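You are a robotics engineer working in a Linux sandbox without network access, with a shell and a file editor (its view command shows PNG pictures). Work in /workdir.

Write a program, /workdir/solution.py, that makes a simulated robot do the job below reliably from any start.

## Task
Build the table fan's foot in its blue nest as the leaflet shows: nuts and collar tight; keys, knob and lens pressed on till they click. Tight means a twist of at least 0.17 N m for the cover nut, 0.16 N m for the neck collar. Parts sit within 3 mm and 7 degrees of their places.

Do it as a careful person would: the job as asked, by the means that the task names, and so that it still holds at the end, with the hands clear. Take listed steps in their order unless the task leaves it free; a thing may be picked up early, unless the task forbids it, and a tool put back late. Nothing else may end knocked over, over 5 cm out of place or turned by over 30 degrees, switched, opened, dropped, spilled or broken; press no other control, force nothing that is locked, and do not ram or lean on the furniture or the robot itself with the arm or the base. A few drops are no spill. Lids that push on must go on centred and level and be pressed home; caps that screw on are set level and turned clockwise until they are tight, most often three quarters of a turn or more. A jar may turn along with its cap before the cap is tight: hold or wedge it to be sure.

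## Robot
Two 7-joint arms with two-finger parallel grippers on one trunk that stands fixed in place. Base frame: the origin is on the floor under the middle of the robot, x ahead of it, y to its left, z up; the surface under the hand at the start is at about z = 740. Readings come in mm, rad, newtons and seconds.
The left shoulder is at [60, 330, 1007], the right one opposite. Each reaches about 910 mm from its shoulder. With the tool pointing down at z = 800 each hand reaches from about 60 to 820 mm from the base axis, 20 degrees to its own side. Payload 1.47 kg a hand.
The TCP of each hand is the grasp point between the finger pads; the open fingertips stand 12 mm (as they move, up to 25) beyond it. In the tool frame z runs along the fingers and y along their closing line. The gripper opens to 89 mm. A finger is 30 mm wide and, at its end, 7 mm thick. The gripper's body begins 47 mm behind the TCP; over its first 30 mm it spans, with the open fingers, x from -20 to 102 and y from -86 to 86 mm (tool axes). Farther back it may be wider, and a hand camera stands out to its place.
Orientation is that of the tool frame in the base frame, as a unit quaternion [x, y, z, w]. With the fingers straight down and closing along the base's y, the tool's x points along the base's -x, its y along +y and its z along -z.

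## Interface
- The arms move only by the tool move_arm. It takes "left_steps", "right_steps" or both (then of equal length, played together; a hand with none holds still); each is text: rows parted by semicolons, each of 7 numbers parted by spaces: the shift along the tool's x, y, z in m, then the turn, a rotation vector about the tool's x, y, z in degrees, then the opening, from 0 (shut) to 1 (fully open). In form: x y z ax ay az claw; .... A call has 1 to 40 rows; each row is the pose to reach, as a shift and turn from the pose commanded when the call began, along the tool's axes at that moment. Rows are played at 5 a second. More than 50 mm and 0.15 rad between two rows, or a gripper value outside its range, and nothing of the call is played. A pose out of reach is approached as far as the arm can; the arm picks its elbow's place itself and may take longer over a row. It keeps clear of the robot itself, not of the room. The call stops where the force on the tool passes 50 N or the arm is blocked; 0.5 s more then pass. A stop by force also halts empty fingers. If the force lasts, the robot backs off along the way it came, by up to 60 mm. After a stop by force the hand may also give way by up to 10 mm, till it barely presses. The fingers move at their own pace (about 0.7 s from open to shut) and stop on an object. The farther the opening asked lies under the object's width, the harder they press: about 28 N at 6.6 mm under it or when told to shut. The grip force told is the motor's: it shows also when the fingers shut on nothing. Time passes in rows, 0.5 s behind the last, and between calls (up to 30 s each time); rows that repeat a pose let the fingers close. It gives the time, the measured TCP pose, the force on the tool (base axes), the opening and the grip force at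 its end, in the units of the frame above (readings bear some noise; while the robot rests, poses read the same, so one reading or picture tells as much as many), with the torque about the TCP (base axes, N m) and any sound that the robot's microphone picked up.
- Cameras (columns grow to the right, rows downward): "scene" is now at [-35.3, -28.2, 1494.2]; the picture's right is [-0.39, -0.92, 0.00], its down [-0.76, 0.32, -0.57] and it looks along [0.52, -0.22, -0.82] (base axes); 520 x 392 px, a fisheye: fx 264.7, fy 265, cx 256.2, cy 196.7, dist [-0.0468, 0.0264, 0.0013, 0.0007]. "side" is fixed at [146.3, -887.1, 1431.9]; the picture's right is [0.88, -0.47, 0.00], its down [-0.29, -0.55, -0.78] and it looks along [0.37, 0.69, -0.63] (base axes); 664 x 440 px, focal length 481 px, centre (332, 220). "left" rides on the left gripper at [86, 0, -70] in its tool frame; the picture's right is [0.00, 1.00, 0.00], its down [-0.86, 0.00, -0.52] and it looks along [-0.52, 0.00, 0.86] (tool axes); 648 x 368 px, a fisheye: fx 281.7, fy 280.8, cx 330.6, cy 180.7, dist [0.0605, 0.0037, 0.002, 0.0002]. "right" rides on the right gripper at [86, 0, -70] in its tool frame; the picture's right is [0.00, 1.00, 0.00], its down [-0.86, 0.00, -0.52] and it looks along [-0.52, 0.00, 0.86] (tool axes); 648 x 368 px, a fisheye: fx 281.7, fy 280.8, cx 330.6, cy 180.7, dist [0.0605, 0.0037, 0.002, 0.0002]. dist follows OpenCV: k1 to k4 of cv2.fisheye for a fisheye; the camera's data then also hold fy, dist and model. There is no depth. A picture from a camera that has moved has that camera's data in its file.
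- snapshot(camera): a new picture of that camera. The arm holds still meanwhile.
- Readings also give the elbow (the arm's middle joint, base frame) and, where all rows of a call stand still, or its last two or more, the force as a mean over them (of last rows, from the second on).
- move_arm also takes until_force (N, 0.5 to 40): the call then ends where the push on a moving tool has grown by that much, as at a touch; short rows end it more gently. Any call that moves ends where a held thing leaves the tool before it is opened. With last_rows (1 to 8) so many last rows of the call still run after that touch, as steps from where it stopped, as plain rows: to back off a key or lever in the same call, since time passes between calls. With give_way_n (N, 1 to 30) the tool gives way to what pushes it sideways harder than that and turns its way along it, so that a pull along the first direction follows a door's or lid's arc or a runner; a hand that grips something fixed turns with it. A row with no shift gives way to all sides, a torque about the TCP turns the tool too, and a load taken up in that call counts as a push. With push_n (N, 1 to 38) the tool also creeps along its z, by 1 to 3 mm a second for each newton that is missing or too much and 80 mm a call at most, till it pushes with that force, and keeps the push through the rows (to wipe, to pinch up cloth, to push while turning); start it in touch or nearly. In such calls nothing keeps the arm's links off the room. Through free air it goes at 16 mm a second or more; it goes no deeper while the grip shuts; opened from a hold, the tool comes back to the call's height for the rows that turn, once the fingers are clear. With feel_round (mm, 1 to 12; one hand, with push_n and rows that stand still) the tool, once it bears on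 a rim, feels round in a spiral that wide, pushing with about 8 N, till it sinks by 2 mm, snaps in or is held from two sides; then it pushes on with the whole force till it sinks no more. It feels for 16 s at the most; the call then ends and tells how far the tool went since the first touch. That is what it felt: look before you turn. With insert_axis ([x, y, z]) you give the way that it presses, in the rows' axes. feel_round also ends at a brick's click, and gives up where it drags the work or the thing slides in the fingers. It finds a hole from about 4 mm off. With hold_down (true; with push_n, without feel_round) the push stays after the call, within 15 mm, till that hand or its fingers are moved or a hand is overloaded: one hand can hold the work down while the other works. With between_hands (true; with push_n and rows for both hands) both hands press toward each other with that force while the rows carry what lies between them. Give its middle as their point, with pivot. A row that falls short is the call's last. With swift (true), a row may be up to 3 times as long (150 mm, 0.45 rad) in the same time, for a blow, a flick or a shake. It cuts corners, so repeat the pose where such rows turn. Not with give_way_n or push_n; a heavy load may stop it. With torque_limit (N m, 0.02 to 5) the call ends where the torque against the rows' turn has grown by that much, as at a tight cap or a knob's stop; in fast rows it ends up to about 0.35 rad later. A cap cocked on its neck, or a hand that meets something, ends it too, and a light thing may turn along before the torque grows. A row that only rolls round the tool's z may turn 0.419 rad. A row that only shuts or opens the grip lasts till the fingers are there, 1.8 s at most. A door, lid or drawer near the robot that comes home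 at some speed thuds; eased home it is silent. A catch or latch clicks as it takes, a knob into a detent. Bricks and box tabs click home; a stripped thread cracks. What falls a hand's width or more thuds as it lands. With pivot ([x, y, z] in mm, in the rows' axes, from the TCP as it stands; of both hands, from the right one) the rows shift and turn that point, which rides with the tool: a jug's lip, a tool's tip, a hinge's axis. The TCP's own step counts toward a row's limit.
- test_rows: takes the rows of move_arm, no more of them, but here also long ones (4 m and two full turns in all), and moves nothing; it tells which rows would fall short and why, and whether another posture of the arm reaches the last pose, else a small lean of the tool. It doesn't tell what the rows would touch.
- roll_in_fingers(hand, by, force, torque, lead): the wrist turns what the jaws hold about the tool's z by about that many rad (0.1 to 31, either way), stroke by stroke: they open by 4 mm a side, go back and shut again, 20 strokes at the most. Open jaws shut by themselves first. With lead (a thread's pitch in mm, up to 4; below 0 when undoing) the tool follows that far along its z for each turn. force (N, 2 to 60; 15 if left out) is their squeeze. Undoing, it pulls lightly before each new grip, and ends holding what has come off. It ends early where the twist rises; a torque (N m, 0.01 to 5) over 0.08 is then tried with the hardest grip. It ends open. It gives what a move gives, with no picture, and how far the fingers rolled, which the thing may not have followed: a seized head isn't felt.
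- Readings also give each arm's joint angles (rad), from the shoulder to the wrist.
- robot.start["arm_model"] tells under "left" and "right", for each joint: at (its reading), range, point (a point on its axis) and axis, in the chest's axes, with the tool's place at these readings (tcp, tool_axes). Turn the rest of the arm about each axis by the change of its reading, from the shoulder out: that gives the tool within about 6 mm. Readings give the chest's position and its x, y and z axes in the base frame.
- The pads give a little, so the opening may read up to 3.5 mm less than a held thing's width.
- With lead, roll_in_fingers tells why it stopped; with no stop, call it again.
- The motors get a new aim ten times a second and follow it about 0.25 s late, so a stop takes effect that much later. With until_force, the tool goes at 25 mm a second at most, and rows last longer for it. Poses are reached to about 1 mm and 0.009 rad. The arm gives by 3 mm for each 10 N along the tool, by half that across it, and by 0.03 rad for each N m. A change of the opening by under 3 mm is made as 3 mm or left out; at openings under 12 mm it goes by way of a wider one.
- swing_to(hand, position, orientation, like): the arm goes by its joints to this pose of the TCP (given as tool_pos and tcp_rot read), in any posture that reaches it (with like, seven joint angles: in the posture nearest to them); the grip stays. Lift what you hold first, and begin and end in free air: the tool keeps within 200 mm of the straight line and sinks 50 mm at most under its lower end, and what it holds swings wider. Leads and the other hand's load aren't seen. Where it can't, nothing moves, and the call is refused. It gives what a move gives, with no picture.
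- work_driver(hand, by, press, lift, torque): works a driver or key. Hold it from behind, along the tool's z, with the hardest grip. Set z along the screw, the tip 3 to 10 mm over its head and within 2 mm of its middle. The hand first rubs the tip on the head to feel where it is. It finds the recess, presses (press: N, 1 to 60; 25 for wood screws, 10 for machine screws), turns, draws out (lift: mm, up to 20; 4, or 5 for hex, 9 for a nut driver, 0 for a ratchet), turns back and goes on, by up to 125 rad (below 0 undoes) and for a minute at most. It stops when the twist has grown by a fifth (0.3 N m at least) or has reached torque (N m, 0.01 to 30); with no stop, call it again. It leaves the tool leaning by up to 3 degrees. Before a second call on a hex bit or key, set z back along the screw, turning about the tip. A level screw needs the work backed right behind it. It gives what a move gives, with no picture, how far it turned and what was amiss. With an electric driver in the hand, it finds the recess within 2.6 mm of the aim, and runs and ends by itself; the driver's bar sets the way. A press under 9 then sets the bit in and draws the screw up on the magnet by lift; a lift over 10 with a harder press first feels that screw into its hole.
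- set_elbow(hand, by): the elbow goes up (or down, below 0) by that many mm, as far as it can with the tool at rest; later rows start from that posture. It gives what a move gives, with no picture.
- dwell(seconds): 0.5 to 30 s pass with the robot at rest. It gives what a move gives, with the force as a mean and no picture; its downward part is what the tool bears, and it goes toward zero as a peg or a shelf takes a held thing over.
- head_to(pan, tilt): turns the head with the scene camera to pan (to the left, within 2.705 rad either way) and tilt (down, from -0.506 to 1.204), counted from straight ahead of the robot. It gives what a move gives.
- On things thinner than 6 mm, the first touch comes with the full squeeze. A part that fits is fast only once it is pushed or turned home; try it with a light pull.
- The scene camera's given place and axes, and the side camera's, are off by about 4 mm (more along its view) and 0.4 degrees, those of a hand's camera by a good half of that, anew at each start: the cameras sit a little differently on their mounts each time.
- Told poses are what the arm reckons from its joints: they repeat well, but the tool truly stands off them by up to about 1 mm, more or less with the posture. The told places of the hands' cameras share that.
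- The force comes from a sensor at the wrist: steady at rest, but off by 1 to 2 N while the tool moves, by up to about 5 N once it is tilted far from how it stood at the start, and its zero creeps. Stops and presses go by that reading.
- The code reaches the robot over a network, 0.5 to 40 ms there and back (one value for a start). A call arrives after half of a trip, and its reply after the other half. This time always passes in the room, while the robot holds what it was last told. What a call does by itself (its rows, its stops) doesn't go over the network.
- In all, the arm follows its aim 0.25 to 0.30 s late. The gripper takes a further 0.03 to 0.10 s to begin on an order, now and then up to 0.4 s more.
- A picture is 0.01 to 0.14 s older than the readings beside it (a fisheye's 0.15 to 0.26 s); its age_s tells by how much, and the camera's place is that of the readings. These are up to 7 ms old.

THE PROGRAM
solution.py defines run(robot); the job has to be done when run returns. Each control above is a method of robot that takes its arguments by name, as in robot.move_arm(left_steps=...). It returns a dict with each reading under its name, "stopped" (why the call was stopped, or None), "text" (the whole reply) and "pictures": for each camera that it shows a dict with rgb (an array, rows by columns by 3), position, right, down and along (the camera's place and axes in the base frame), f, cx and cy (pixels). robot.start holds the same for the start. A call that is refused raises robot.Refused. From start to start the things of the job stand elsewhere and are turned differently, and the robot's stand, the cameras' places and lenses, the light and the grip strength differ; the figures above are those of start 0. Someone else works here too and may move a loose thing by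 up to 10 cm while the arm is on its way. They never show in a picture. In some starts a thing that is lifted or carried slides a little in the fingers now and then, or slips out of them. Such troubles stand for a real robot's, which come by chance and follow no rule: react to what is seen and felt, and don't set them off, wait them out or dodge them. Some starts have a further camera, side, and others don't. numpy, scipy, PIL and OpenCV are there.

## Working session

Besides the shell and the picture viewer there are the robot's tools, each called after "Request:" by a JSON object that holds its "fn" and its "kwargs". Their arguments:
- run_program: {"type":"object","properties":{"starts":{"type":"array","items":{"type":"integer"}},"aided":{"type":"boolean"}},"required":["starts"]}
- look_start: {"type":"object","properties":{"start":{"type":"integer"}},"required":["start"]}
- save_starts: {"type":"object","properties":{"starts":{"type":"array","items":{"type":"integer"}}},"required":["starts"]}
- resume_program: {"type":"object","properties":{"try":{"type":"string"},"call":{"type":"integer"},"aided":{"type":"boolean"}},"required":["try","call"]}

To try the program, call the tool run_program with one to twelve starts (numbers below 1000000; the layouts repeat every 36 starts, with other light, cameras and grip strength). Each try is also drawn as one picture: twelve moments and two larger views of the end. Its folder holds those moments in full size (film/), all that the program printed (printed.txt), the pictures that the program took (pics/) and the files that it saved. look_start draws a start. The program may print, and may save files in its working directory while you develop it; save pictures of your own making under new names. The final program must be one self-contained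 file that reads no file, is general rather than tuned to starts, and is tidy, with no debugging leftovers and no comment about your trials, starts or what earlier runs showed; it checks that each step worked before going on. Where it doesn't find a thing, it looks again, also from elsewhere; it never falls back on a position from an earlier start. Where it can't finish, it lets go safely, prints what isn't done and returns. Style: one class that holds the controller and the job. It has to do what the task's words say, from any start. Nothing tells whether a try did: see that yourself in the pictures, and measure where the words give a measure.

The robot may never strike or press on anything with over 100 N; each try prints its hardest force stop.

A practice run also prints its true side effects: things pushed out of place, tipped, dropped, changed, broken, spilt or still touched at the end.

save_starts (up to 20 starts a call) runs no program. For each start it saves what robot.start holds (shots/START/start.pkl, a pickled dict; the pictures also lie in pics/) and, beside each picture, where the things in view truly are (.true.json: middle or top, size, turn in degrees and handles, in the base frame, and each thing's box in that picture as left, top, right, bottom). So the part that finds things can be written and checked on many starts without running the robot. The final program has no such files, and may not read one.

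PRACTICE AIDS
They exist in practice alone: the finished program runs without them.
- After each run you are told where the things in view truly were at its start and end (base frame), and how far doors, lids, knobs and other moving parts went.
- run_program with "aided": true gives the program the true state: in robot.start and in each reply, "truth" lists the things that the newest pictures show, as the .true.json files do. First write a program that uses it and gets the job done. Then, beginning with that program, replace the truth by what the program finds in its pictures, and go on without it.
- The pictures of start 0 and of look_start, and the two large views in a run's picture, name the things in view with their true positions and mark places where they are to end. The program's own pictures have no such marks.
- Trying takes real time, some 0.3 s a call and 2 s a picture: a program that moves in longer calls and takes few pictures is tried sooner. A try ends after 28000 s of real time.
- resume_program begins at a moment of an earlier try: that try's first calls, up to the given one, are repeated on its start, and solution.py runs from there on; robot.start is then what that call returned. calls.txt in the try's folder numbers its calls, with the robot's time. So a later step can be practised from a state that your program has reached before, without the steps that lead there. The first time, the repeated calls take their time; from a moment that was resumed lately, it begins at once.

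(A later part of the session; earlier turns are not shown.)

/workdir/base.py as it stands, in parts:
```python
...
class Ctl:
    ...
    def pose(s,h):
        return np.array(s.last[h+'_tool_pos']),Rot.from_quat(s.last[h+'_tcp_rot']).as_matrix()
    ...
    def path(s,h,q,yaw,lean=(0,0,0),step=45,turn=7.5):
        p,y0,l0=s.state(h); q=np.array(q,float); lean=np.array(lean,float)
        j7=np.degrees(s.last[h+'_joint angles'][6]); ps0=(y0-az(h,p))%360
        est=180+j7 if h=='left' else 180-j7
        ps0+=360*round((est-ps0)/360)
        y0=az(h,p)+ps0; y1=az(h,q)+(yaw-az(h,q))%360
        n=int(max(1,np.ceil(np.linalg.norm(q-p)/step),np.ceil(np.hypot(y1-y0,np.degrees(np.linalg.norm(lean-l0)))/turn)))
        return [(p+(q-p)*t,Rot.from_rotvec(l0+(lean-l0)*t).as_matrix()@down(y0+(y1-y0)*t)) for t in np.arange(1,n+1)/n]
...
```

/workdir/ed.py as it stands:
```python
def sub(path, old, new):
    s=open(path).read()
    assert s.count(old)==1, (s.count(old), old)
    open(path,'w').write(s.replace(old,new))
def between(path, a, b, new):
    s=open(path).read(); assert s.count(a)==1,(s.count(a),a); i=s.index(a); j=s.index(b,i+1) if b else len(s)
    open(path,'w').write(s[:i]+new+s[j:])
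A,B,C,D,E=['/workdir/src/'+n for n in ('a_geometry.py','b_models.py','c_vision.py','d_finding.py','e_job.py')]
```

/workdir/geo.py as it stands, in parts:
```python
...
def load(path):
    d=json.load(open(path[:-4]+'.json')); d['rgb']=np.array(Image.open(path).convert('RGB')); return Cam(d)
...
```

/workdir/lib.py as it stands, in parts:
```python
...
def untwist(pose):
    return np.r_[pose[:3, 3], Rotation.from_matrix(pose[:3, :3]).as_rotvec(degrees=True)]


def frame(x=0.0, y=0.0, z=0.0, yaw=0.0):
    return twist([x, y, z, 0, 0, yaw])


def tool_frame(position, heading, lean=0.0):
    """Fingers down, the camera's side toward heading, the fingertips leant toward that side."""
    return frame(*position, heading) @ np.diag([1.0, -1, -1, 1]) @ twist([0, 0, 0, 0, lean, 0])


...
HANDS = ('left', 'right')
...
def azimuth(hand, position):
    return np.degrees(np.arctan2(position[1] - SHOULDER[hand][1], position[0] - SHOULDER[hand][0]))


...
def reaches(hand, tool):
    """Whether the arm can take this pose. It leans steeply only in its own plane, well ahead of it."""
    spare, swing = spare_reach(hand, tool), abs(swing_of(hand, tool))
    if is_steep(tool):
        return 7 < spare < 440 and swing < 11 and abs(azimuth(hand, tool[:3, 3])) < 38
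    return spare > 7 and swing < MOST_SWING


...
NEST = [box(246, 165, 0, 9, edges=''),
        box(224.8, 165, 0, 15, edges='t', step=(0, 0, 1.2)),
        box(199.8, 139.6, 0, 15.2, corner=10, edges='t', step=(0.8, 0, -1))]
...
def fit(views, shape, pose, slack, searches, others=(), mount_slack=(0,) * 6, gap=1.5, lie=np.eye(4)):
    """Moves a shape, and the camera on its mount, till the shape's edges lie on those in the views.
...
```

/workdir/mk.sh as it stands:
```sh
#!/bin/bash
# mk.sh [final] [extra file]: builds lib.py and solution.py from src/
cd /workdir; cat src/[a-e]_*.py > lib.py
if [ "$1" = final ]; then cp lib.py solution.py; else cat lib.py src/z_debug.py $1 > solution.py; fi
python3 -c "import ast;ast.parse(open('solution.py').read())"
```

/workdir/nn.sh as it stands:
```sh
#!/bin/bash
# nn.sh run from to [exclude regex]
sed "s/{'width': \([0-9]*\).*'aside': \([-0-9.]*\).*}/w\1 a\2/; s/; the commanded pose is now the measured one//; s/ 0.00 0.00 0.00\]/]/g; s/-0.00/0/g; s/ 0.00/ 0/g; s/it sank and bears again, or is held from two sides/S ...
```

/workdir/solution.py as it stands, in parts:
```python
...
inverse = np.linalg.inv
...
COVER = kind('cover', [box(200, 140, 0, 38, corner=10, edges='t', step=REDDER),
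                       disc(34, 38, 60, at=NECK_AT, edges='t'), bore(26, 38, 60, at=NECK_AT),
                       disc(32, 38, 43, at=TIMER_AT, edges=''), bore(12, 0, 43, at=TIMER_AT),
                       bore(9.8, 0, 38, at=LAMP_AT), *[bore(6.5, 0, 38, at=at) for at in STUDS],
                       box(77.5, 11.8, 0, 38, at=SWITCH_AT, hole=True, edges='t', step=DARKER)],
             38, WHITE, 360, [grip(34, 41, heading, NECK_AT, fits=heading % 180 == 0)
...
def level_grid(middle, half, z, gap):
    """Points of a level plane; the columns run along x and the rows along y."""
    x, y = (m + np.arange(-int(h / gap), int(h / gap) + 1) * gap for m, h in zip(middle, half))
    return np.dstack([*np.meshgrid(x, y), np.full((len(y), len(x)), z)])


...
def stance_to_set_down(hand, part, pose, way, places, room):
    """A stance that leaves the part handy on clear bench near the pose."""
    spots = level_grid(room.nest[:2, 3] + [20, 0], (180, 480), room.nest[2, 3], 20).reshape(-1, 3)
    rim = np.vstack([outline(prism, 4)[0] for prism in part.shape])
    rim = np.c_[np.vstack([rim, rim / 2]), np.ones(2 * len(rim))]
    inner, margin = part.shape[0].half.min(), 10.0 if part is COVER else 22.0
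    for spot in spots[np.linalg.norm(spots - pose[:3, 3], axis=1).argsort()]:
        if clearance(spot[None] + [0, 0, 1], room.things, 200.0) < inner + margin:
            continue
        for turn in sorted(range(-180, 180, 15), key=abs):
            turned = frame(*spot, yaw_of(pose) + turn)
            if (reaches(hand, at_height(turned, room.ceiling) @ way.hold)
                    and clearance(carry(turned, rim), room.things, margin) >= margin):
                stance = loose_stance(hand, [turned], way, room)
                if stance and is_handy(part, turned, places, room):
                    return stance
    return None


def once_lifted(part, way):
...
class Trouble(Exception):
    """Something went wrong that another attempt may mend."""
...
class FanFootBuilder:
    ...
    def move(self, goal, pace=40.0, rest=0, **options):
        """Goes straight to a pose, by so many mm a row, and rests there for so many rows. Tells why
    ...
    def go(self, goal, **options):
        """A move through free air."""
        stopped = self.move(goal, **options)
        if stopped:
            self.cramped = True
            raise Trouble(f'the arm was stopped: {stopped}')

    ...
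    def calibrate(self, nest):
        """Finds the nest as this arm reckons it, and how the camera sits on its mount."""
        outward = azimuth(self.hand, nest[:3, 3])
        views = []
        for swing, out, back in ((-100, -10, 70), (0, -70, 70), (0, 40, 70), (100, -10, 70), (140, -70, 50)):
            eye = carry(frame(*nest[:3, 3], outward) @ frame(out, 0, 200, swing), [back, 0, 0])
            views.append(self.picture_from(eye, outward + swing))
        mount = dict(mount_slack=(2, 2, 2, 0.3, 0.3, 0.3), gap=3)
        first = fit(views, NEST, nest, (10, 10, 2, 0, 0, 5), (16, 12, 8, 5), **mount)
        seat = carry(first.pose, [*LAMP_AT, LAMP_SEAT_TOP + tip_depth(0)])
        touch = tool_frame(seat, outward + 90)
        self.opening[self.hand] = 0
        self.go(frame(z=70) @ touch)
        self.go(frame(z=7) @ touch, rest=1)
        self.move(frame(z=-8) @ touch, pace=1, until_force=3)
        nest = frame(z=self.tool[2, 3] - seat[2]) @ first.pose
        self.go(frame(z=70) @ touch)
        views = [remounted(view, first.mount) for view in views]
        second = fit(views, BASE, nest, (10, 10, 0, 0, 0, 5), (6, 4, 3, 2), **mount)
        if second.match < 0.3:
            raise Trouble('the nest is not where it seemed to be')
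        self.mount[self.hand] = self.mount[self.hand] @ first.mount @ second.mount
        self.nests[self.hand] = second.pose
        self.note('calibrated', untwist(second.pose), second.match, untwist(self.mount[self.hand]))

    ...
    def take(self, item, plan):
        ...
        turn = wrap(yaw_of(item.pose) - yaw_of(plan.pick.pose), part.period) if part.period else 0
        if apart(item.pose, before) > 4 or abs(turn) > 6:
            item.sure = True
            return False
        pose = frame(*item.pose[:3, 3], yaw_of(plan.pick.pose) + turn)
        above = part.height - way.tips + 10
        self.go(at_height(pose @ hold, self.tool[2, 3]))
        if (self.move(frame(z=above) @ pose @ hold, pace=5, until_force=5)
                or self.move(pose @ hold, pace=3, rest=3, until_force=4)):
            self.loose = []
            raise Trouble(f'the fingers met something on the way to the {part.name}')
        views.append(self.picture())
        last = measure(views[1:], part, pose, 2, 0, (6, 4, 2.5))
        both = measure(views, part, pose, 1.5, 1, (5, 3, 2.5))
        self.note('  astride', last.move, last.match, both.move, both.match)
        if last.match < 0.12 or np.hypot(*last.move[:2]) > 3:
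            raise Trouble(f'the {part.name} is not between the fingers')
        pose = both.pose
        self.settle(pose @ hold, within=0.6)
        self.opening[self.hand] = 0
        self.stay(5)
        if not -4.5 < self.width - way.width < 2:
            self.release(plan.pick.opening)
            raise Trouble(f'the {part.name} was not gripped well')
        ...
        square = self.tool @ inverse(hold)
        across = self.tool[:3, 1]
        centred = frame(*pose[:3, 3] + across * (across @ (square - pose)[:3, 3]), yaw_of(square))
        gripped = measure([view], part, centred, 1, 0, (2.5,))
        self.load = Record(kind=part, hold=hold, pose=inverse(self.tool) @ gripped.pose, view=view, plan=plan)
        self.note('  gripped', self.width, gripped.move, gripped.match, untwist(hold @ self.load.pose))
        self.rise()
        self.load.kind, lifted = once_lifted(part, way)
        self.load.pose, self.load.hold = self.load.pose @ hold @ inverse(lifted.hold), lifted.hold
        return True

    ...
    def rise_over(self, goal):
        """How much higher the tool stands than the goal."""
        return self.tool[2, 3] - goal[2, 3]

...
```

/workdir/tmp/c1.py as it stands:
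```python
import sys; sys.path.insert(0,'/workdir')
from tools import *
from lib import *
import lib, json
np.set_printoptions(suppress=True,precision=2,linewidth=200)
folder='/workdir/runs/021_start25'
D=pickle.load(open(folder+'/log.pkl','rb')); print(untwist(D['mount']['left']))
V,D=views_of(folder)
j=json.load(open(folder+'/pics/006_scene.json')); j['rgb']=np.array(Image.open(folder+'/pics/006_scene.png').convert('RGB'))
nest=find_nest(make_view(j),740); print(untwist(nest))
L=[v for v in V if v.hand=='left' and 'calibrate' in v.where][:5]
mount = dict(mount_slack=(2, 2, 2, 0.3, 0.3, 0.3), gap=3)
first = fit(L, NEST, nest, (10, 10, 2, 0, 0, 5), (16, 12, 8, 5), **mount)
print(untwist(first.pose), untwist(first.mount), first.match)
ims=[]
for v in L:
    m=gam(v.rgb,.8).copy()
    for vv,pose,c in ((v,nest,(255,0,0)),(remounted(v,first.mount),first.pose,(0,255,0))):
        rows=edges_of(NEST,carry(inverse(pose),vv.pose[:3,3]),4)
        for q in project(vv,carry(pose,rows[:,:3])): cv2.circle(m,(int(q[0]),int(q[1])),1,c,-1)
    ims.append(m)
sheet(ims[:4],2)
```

View /workdir/tmp/a.png

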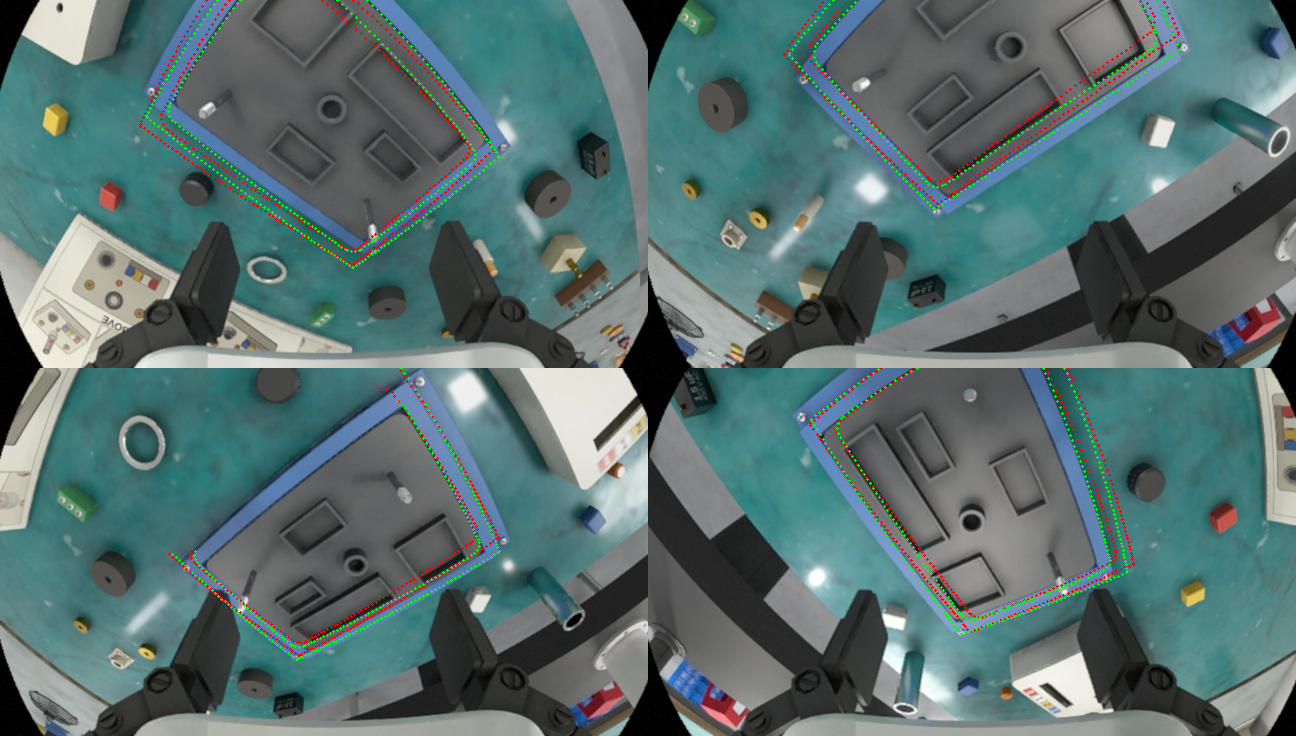

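```bash
cd /workdir && cat >> tmp/c1.py <<'EOF'
import time
for x in (-15,0,15):
  for y in (-15,0,15):
    t=time.time(); f=fit(L, NEST, frame(x,y)@nest, (10, 10, 2, 0, 0, 5), (16, 12, 8, 5), **mount); print(x,y,untwist(f.pose),untwist(f.mount),round(f.match,2),round(time.time()-t,2))
EOF
python3 tmp/c1.py; grep -h calibrated runs/01[6-9]*/notes.txt | awk '{print $10}' | sort | uniq -c | head -30
```

```text
[0. 0. 0. 0. 0. 0.]
[552.  -52.  740.    0.    0.  -88.5]
[547.69 -50.17 739.37  -0.    -0.   -91.19] [ 2.25  2.08  0.42  1.05 -1.05 -0.14] 0.19182022420635608
-15 -15 [535.23 -50.66 737.95   0.     0.   -89.44] [ 0.08  0.56 -2.18 -0.14  0.01 -0.43] 0.58 0.07
-15 0 [535.14 -50.37 737.95   0.     0.   -89.54] [ 0.24  0.98 -1.82 -0.09 -0.05 -0.37] 0.58 0.07
-15 15 [535.13 -50.42 737.97   0.     0.   -89.5 ] [ 0.57  0.91 -1.88 -0.09 -0.13 -0.4 ] 0.58 0.07
0 -15 [544.01 -59.34 743.89  -0.    -0.   -90.73] [ -7.41 -11.11  -2.03  -1.84   1.37   1.23] 0.19 0.07
0 0 [547.69 -50.17 739.37  -0.    -0.   -91.19] [ 2.25  2.08  0.42  1.05 -1.05 -0.14] 0.19 0.07
0 15 [535.88 -50.03 738.39  -0.    -0.   -90.6 ] [-0.7  -1.44 -2.92 -0.38 -0.08  0.7 ] 0.34 0.07
15 -15 [563.84 -54.81 743.29  -0.    -0.   -90.99] [-2.82 -3.09  1.97 -1.43  0.45  0.32] 0.18 0.07
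15 0 [562.57 -50.57 737.71  -0.    -0.   -90.2 ] [ 0.3   0.73 -2.33  0.01 -0.18  0.04] 0.27 0.07
15 15 [562.67 -50.51 737.92  -0.    -0.   -90.12] [ 0.8   0.48 -2.19 -0.06 -0.27 -0.14] 0.24 0.07
      1 0.33
      6 0.64
      3 0.65
      2 0.66
      2 0.67
     13 0.68
     13 0.69
     20 0.70
     18 0.71
      9 0.72
      5 0.73
      3 0.74
```

```bash
cd /workdir && cat > tmp/e1.py <<'EOF'
import sys; sys.path.insert(0,'/workdir')
from ed import *
sub(E,"""        first = fit(views, NEST, nest, (10, 10, 2, 0, 0, 5), (16, 12, 8, 5), **mount)
""","""        guesses = [frame(*shift) @ nest for shift in level_grid((0, 0), (24, 24), 0, 12).reshape(-1, 3)]
        first = max((fit(views, NEST, guess, (10, 10, 2, 0, 0, 5), (16, 12, 8, 5), **mount) for guess in guesses),
                    key=lambda result: result.match)
        if first.match < 0.35:
            raise Trouble('the nest is not where it seemed to be')
""")
sub(E,"""        if second.match < 0.3:
            raise Trouble('the nest is not where it seemed to be')
""","""        if second.match < 0.45:
            raise Trouble('the nest was not felt where it was seen')
""")
sub(E,"""                or self.move(pose @ hold, pace=3, rest=3, until_force=4)):
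            self.loose = []
            raise Trouble(f'the fingers met something on the way to the {part.name}')
""","""                or self.move(pose @ hold, pace=3, rest=3, until_force=4)):
            short = self.rise_over(pose @ hold)
            if short > 2.5:
                self.loose = []
                raise Trouble(f'the fingers met something on the way to the {part.name}')
            hold = frame(z=short + 2) @ hold
            self.go(pose @ hold, rest=3)
""")
sub(E,"self.load.pose @ hold @ inverse(lifted.hold), lifted.hold","self.load.pose @ way.hold @ inverse(lifted.hold), lifted.hold")
EOF
python3 tmp/e1.py && ./mk.sh tmp/x8.py && tail -3 solution.py
```

```text
    self.clear_away()
FanFootBuilder.build = _build
CAP = 330
```

Request:
{"fn": "run_program", "kwargs": {"starts": [25]}}

```text
start 25: the program crashed; ended at 333 s after 175 calls; force stops 0; side effects: fb key white is still touched; picture: runs/022_start25/film.png
truly, at the start (base frame, mm): iron weight middle [662.0, 152.0, 750.0], turned 62.0 degrees; iron weight middle [445.0, 158.0, 750.0], turned -146.0 degrees; run capacitor middle [382.0, 158.0, 756.0], turned 79.0 degrees; terminal block middle [733.0, 110.0, 749.0], turned 10.0 degrees; speed switch middle [457.0, 405.0, 764.0], turned 9.0 degrees; clockwork timer middle [462.0, 272.0, 766.0], turned -51.0 degrees; pilot lamp middle [536.0, 162.0, 763.0], turned -53.0 degrees; top cover middle [563.0, -330.0, 770.0], turned -81.0 degrees; trim ring middle [711.0, 11.0, 744.0], turned 124.0 degrees; neck tube middle [379.0, -195.0, 775.0], turned 49.0 degrees; cover nut middle [659.0, 298.0, 746.0], turned -9.0 degrees; cover nut middle [569.0, 241.0, 746.0], turned -132.0 degrees; piano key middle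 [746.0, -169.0, 747.0], turned -81.0 degrees; piano key middle [405.0, -124.0, 747.0], turned -134.0 degrees; piano key middle [707.0, -257.0, 747.0], turned 90.0 degrees; piano key middle [409.0, -273.0, 747.0], turned 112.0 degrees
truly, at the end (base frame, mm): iron weight middle [662.0, 152.0, 750.0], turned 62.0 degrees; iron weight middle [445.0, 158.0, 750.0], turned -146.0 degrees; run capacitor middle [382.0, 158.0, 756.0], turned 79.0 degrees; terminal block middle [733.0, 110.0, 749.0], turned 10.0 degrees; speed switch middle [457.0, 405.0, 764.0], turned 9.0 degrees; clockwork timer middle [462.0, 272.0, 766.0], turned -51.0 degrees; pilot lamp middle [536.0, 162.0, 763.0], turned -53.0 degrees; top cover middle [563.0, -330.0, 770.0], turned -81.0 degrees; trim ring middle [711.0, 11.0, 744.0], turned 124.0 degrees; neck tube middle [379.0, -195.0, 775.0], turned 49.0 degrees; cover nut middle [659.0, 298.0, 746.0], turned -9.0 degrees; cover nut middle [575.0, 251.0, 746.0], turned -121.0 degrees; piano key middle [746.0, -169.0, 747.0], turned -81.0 degrees; piano key middle [495.0, 110.0, 761.0], turned 150.0 degrees; piano key middle [707.0, -257.0, 747.0], turned 90.0 degrees; piano key middle [409.0, -273.0, 747.0], turned 112.0 degrees
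built 0 real 287 cpu 57
too long
```

```bash
cd /workdir && ./nn.sh 022_start25 0 999 '>>' 160; ./mk.sh tmp/x7.py
```

```text
  33.5 #19 calibrated [535.4 -50.2 739.3 0 0 -90.3] 0.65 [-0.14 2.25 -0.44 0.09 0.03 -0.10]
  76.3 #46 calibrated [535.1 -50.4 739.9 0 0 -89.8] 0.68 [-1.38 1.22 -4.57 -0.21 0.18 -0.04]
 114.3 #64   LOOK nut 0 [-0.22 0.17 0] 0.77
 114.3 #64 TURN nut left 23.00 0 False [569.6 241.0 739.9] -0.09 207.63 -1.13 203.65 6.09
 136.9 #72   astride [0.51 -0.21 0] 0.74 [0.18 0.46 0.68] 0.77
 143.6 #78   gripped 22.40 [0.47 -0.09 0] 0.70 [0.47 -0.07 -0.54 0.31 0.37 0]
 153.9 #83   set down [575.0 249.0 740.5 0.74 0 -99.9]
 158.0 #86 TURN nut left 23.00 0 False [575.0 249.0 739.9 0 0 -99.9] -0.93 203.61 -1.00 203.65 6.82
 173.4 #92   astride [-0.29 -0.62 0] 0.76 [-0.40 -0.71 -0.09] 0.83
 175.2 #94   gripped 22.00 [0.17 -0.07 0] 0.72 [0.17 -0.49 -0.20 -0.10 -0.12 0]
 185.8 #99   set down [575.4 250.5 739.8 -0.09 0.09 -99.9]
 189.7 #102 TURN nut left 23.00 0 False [575.4 250.5 739.9 0 0 -99.9] -1.10 203.45 -1.00 203.65 6.17
 204.7 #108   astride [0.26 -0.07 0] 0.75 [0.21 0.25 0.29] 0.81
 206.7 #110   gripped 22.00 [0.12 -0.03 0] 0.71 [0.12 0.31 -0.13 -0.15 0.45 0]
 217.2 #115   set down [575.1 250.4 740.2 0.46 0.46 -99.9]
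 221.1 #118 TURN nut left 23.00 0 False [575.1 250.4 739.9 0 0 -99.9] -1.08 203.69 -1.00 203.65 6.71
 236.4 #124   astride [0.22 -0.76 0] 0.77 [0.00 -0.76 0.02] 0.78
 239.6 #127   gripped 22.00 [0.53 -0.38 0] 0.72 [0.53 -0.39 0.70 0.46 0.04 0]
 250.1 #132   set down [575.2 250.3 740.2 0.74 -0.55 -100.0]
 254.2 #135 TROUBLE never turned
 269.0 #144   LOOK white key 0 [-0.47 0.01 -0.60 0 0 -0.40] 0.70
 269.0 #144 TURN white key right 23.70 0 False [405.4 -124.3 739.3 0 0 45.6] 14.86 322.88 -74.66 106.13 8.72
 288.6 #150   astride [0.01 0.39 0 0 0 -0.53] 0.71 [-0.34 0.22 -0.36 0 0 -0.23] 0.80
 291.9 #153   gripped 24.10 [-0.29 0 0 0 0 -0.12] 0.79 [-0.08 0 -0.39 0 0 -0.12]
 304.5 #158   set down [495.6 109.4 738.6 0.12 -0.12 -29.30]
 308.4 #161 TURN white key right 18.70 0 False [495.6 109.4 739.3 0 0 -29.30] 15.45 106.26 15.40 106.13 2.79
 321.9 #167   astride [0.67 -0.37 0 0 0 0.42] 0.68 [0.78 -0.81 -0.39 0 0 0.41] 0.72
 326.2 #171   gripped 19.20 [0.00 0.14 0 0 0 -0.12] 0.49 [0.00 0.04 -0.45 0.10 -0.06 -0.12]
```

```bash
cd /workdir && cat tmp/t11.py; ls tmp/found*.pkl | wc -l; grep -h "TURN" runs/019_start{0,3}/notes.txt | cut -c1-150 | head
```

```text
# offline: topple each part where it stands (at its own step) and plan the recovery
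import sys,time; sys.path.insert(0,'/workdir')
from tools import *; from lib import *
K=kinds(); rng=np.random.default_rng(1)
for s in map(int,sys.argv[1:]):
    D=pickle.load(open(f'tmp/found{s}.pkl','rb'))
    b=FanFootBuilder(Record(start={})); b.nests={h:D['nest'] for h in HANDS}; b.leaflet=D['leaflet']; b.hand='left'
    b.loose=[Record(kind=K[n],pose=p,sure=True) for n,p in D['parts']]; out=[]; worst=0
    for i,st in enumerate(STEPS):
        it=b.sightings_of(st.kind)[0]
        if i in (2,4,5,8,11,17):
            it.kind=st.kind.postures[-1 if i==8 else 1]; it.pose=it.pose@frame(yaw=rng.uniform(0,360)); o=st.kind.name[:4]+':'
            for k in range(6):
                t=time.time()
                try: item,p=b.plan(st)
                except Trouble as e: o+='FAIL'; break
                finally: worst=max(worst,time.time()-t)
                b.hand=p.hand
                if p.fits: break
                o+=f'{p.hand[0]}{p.way.lean},'; item.pose=p.place.pose; item.kind=once_lifted(item.kind,p.way)[0]
            out.append(o)
        b.forget(it); b.built.append(Record(kind=st.kind,pose=st.seat))
        if i==8 and not b.sightings_of(NUT): b.loose.append(Record(kind=NUT,pose=frame(),sure=True))
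    print(s,D['nest'][:2,3].round(),f't{worst:.0f}',' '.join(out),flush=True)
14
 113.3 #64 TURN nut left 23.00 55 True [620.8 81.8 740.2 0.00 0.00 0.00] 14.20 261.89 73.99 76.71 8.63
 184.3 #93 TURN nut left 8.00 0 False [636.0 219.7 740.2 -0.00 -0.00 -113.7] -12.88 138.52 -87.83 138.75 0.20
 221.5 #115 TURN blue key right 18.70 0 False [419.1 -378.7 739.6 0.00 0.00 11.14] 108.87 362.56 64.43 366.38 0.22
 247.7 #131 TURN blue key left 23.70 55 True [414.9 -381.2 739.6 0.00 0.00 -33.7] 30.25 75.66 94.68 232.58 13.64
 319.3 #157 TURN blue key right 23.70 55 True [494.3 119.1 740.2 -0.00 -0.00 -109.1] 25.61 246.84 -86.76 45.91 20.48
 398.4 #184 TURN blue key left 23.70 55 True [656.0 -62.6 739.6 0.00 0.00 116.4] -30.79 153.52 94.85 233.05 9.44
 470.9 #214 TURN blue key right 23.70 55 True [494.8 118.8 740.2 -0.00 -0.00 -108.5] 26.24 246.14 83.88 65.14 0.31
 545.9 #247 TURN red key left 18.70 0 False [650.8 -2.36 740.2 0.00 0.00 156.7] 6.10 47.10 5.78 43.64 0.30
 574.8 #264 TURN red key left 18.70 55 True [655.6 -0.56 740.2 0.00 0.00 -23.31] 5.84 198.68 72.31 222.10 11.71
 114.8 #64 TURN nut right 23.00 55 True [364.1 171.5 739.9 0.00 0.00 0.00] 1.26 285.49 32.39 21.96 5.62
```

```bash
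cd /workdir && cat > tmp/c2.py <<'EOF'
import sys; sys.path.insert(0,'/workdir')
from lib import *
for lean in (-35,55):
  print('lean',lean)
  for x in range(340,800,30):
    row=''
    for y in range(-480,481,20):
        ok=[h for h in HANDS if all(reaches(h,tool_frame((x,y,z),azimuth(h,(x,y)),lean)) for z in (765,855))]
        row+={0:'.',1:ok and ok[0][0],2:'B'}[len(ok)]
    print(x,row)
EOF
python3 tmp/c2.py; grep -h -B1 -A0 "TROUBLE" runs/019_start*/notes.txt | grep TROUBLE | cut -d' ' -f3- | sed 's/^[0-9. #]*//' | cut -c1-90 | sort | uniq -c | sort -rn | head -20
```

```text
lean -35
340 rrrrrrrrrrrrrrrrrrr...........lllllllllllllllllll
370 rrrrrrrrrrrrrrrrrrrr.........llllllllllllllllllll
400 rrrrrrrrrrrrrrrrrrrrr.......lllllllllllllllllllll
430 rrrrrrrrrrrrrrrrrrrrrr.....llllllllllllllllllllll
460 rrrrrrrrrrrrrrrrrrrrrrrr.llllllllllllllllllllllll
490 rrrrrrrrrrrrrrrrrrrrrrrrBllllllllllllllllllllllll
520 rrrrrrrrrrrrrrrrrrrrrrrr.llllllllllllllllllllllll
550 rrrrrrrrrrrrrrrrrrrrr.......lllllllllllllllllllll
580 rrrrrrrrrrrrrrrrrr.............llllllllllllllllll
610 ....rrrrrrrr.........................llllllll....
640 .................................................
670 .................................................
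700 .................................................
730 .................................................
760 .................................................
790 .................................................
lean 55
340 .................................................
370 .................................................
400 .................................................
430 ....................rr.....ll....................
460 .................rrrrrrr.lllllll.................
490 rrr..........rrrrrrrrrrrBlllllllllll..........lll
520 rrrrrrrrrrrrrrrrrrrrrrrBBBlllllllllllllllllllllll
550 rrrrrrrrrrrrrrrrrrrrrrBBBBBllllllllllllllllllllll
580 rrrrrrrrrrrrrrrrrrrrrBBBBBBBlllllllllllllllllllll
610 rrrrrrrrrrrrrrrrrrrrBBBBBBBBBllllllllllllllllllll
640 rrrrrrrrrrrrrrrrrrBBBBBBBBBBBBBllllllllllllllllll
670 rrrrrrrrrrrrrrrrrBBBBBBBBBBBBBBBlllllllllllllllll
700 rrrrrrrrrrrrrrrrBBBBBBBBBBBBBBBBBllllllllllllllll
730 rrrrrrrrrrrrrrrBBBBBBBBBBBBBBBBBBBlllllllllllllll
760 rrrrrrrrrrrrrrrBBBBBBBBBBBBBBBBBBBlllllllllllllll
790 rrrrrrrrrrrrrrrrrrBBBBBBBBBBBBBllllllllllllllllll
     33 TROUBLE list index out of range
      3 TROUBLE the nut was not gripped well
      3 TROUBLE the fingers met something on the way to the nut
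      2 TROUBLE no plan
      1 TROUBLE the yellow key is not between the fingers
      1 TROUBLE the white key is not between the fingers
      1 TROUBLE the tube is not between the fingers
      1 TROUBLE the nut slipped out
      1 TROUBLE the nut is not between the fingers
      1 TROUBLE the lens was not gripped well
      1 TROUBLE the lamp was not gripped well
      1 TROUBLE the fingers met something on the way to the timer
      1 TROUBLE the fingers met something on the way to the switch
      1 TROUBLE the fingers met something on the way to the red key
      1 TROUBLE the capacitor was not gripped well
      1 TROUBLE the capacitor is not between the fingers
      1 TROUBLE the blue key is not between the fingers
      1 TROUBLE lost yellow key
      1 TROUBLE lost terminal block
```

```bash
cd /workdir && cat > tmp/e1.py <<'EOF'
import sys; sys.path.insert(0,'/workdir')
from ed import *
sub(D,'''    """A stance that leaves the part handy on clear bench near the pose."""
''','''    """A stance that leaves the part on clear bench near the pose: handy, or at least turned up."""
''')
sub(D,'''10.0 if part is COVER else 22.0
''','''10.0 if part is COVER else 22.0
    nearest = None
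''')
sub(D,'''                    return stance
    return None
''','''                    return stance
                nearest = nearest or stance
    return nearest if way.rights else None
''')
EOF
python3 tmp/e1.py && ./mk.sh tmp/x7.py && echo "CAP = 2600" >> solution.py
```

```text
(no output)
```

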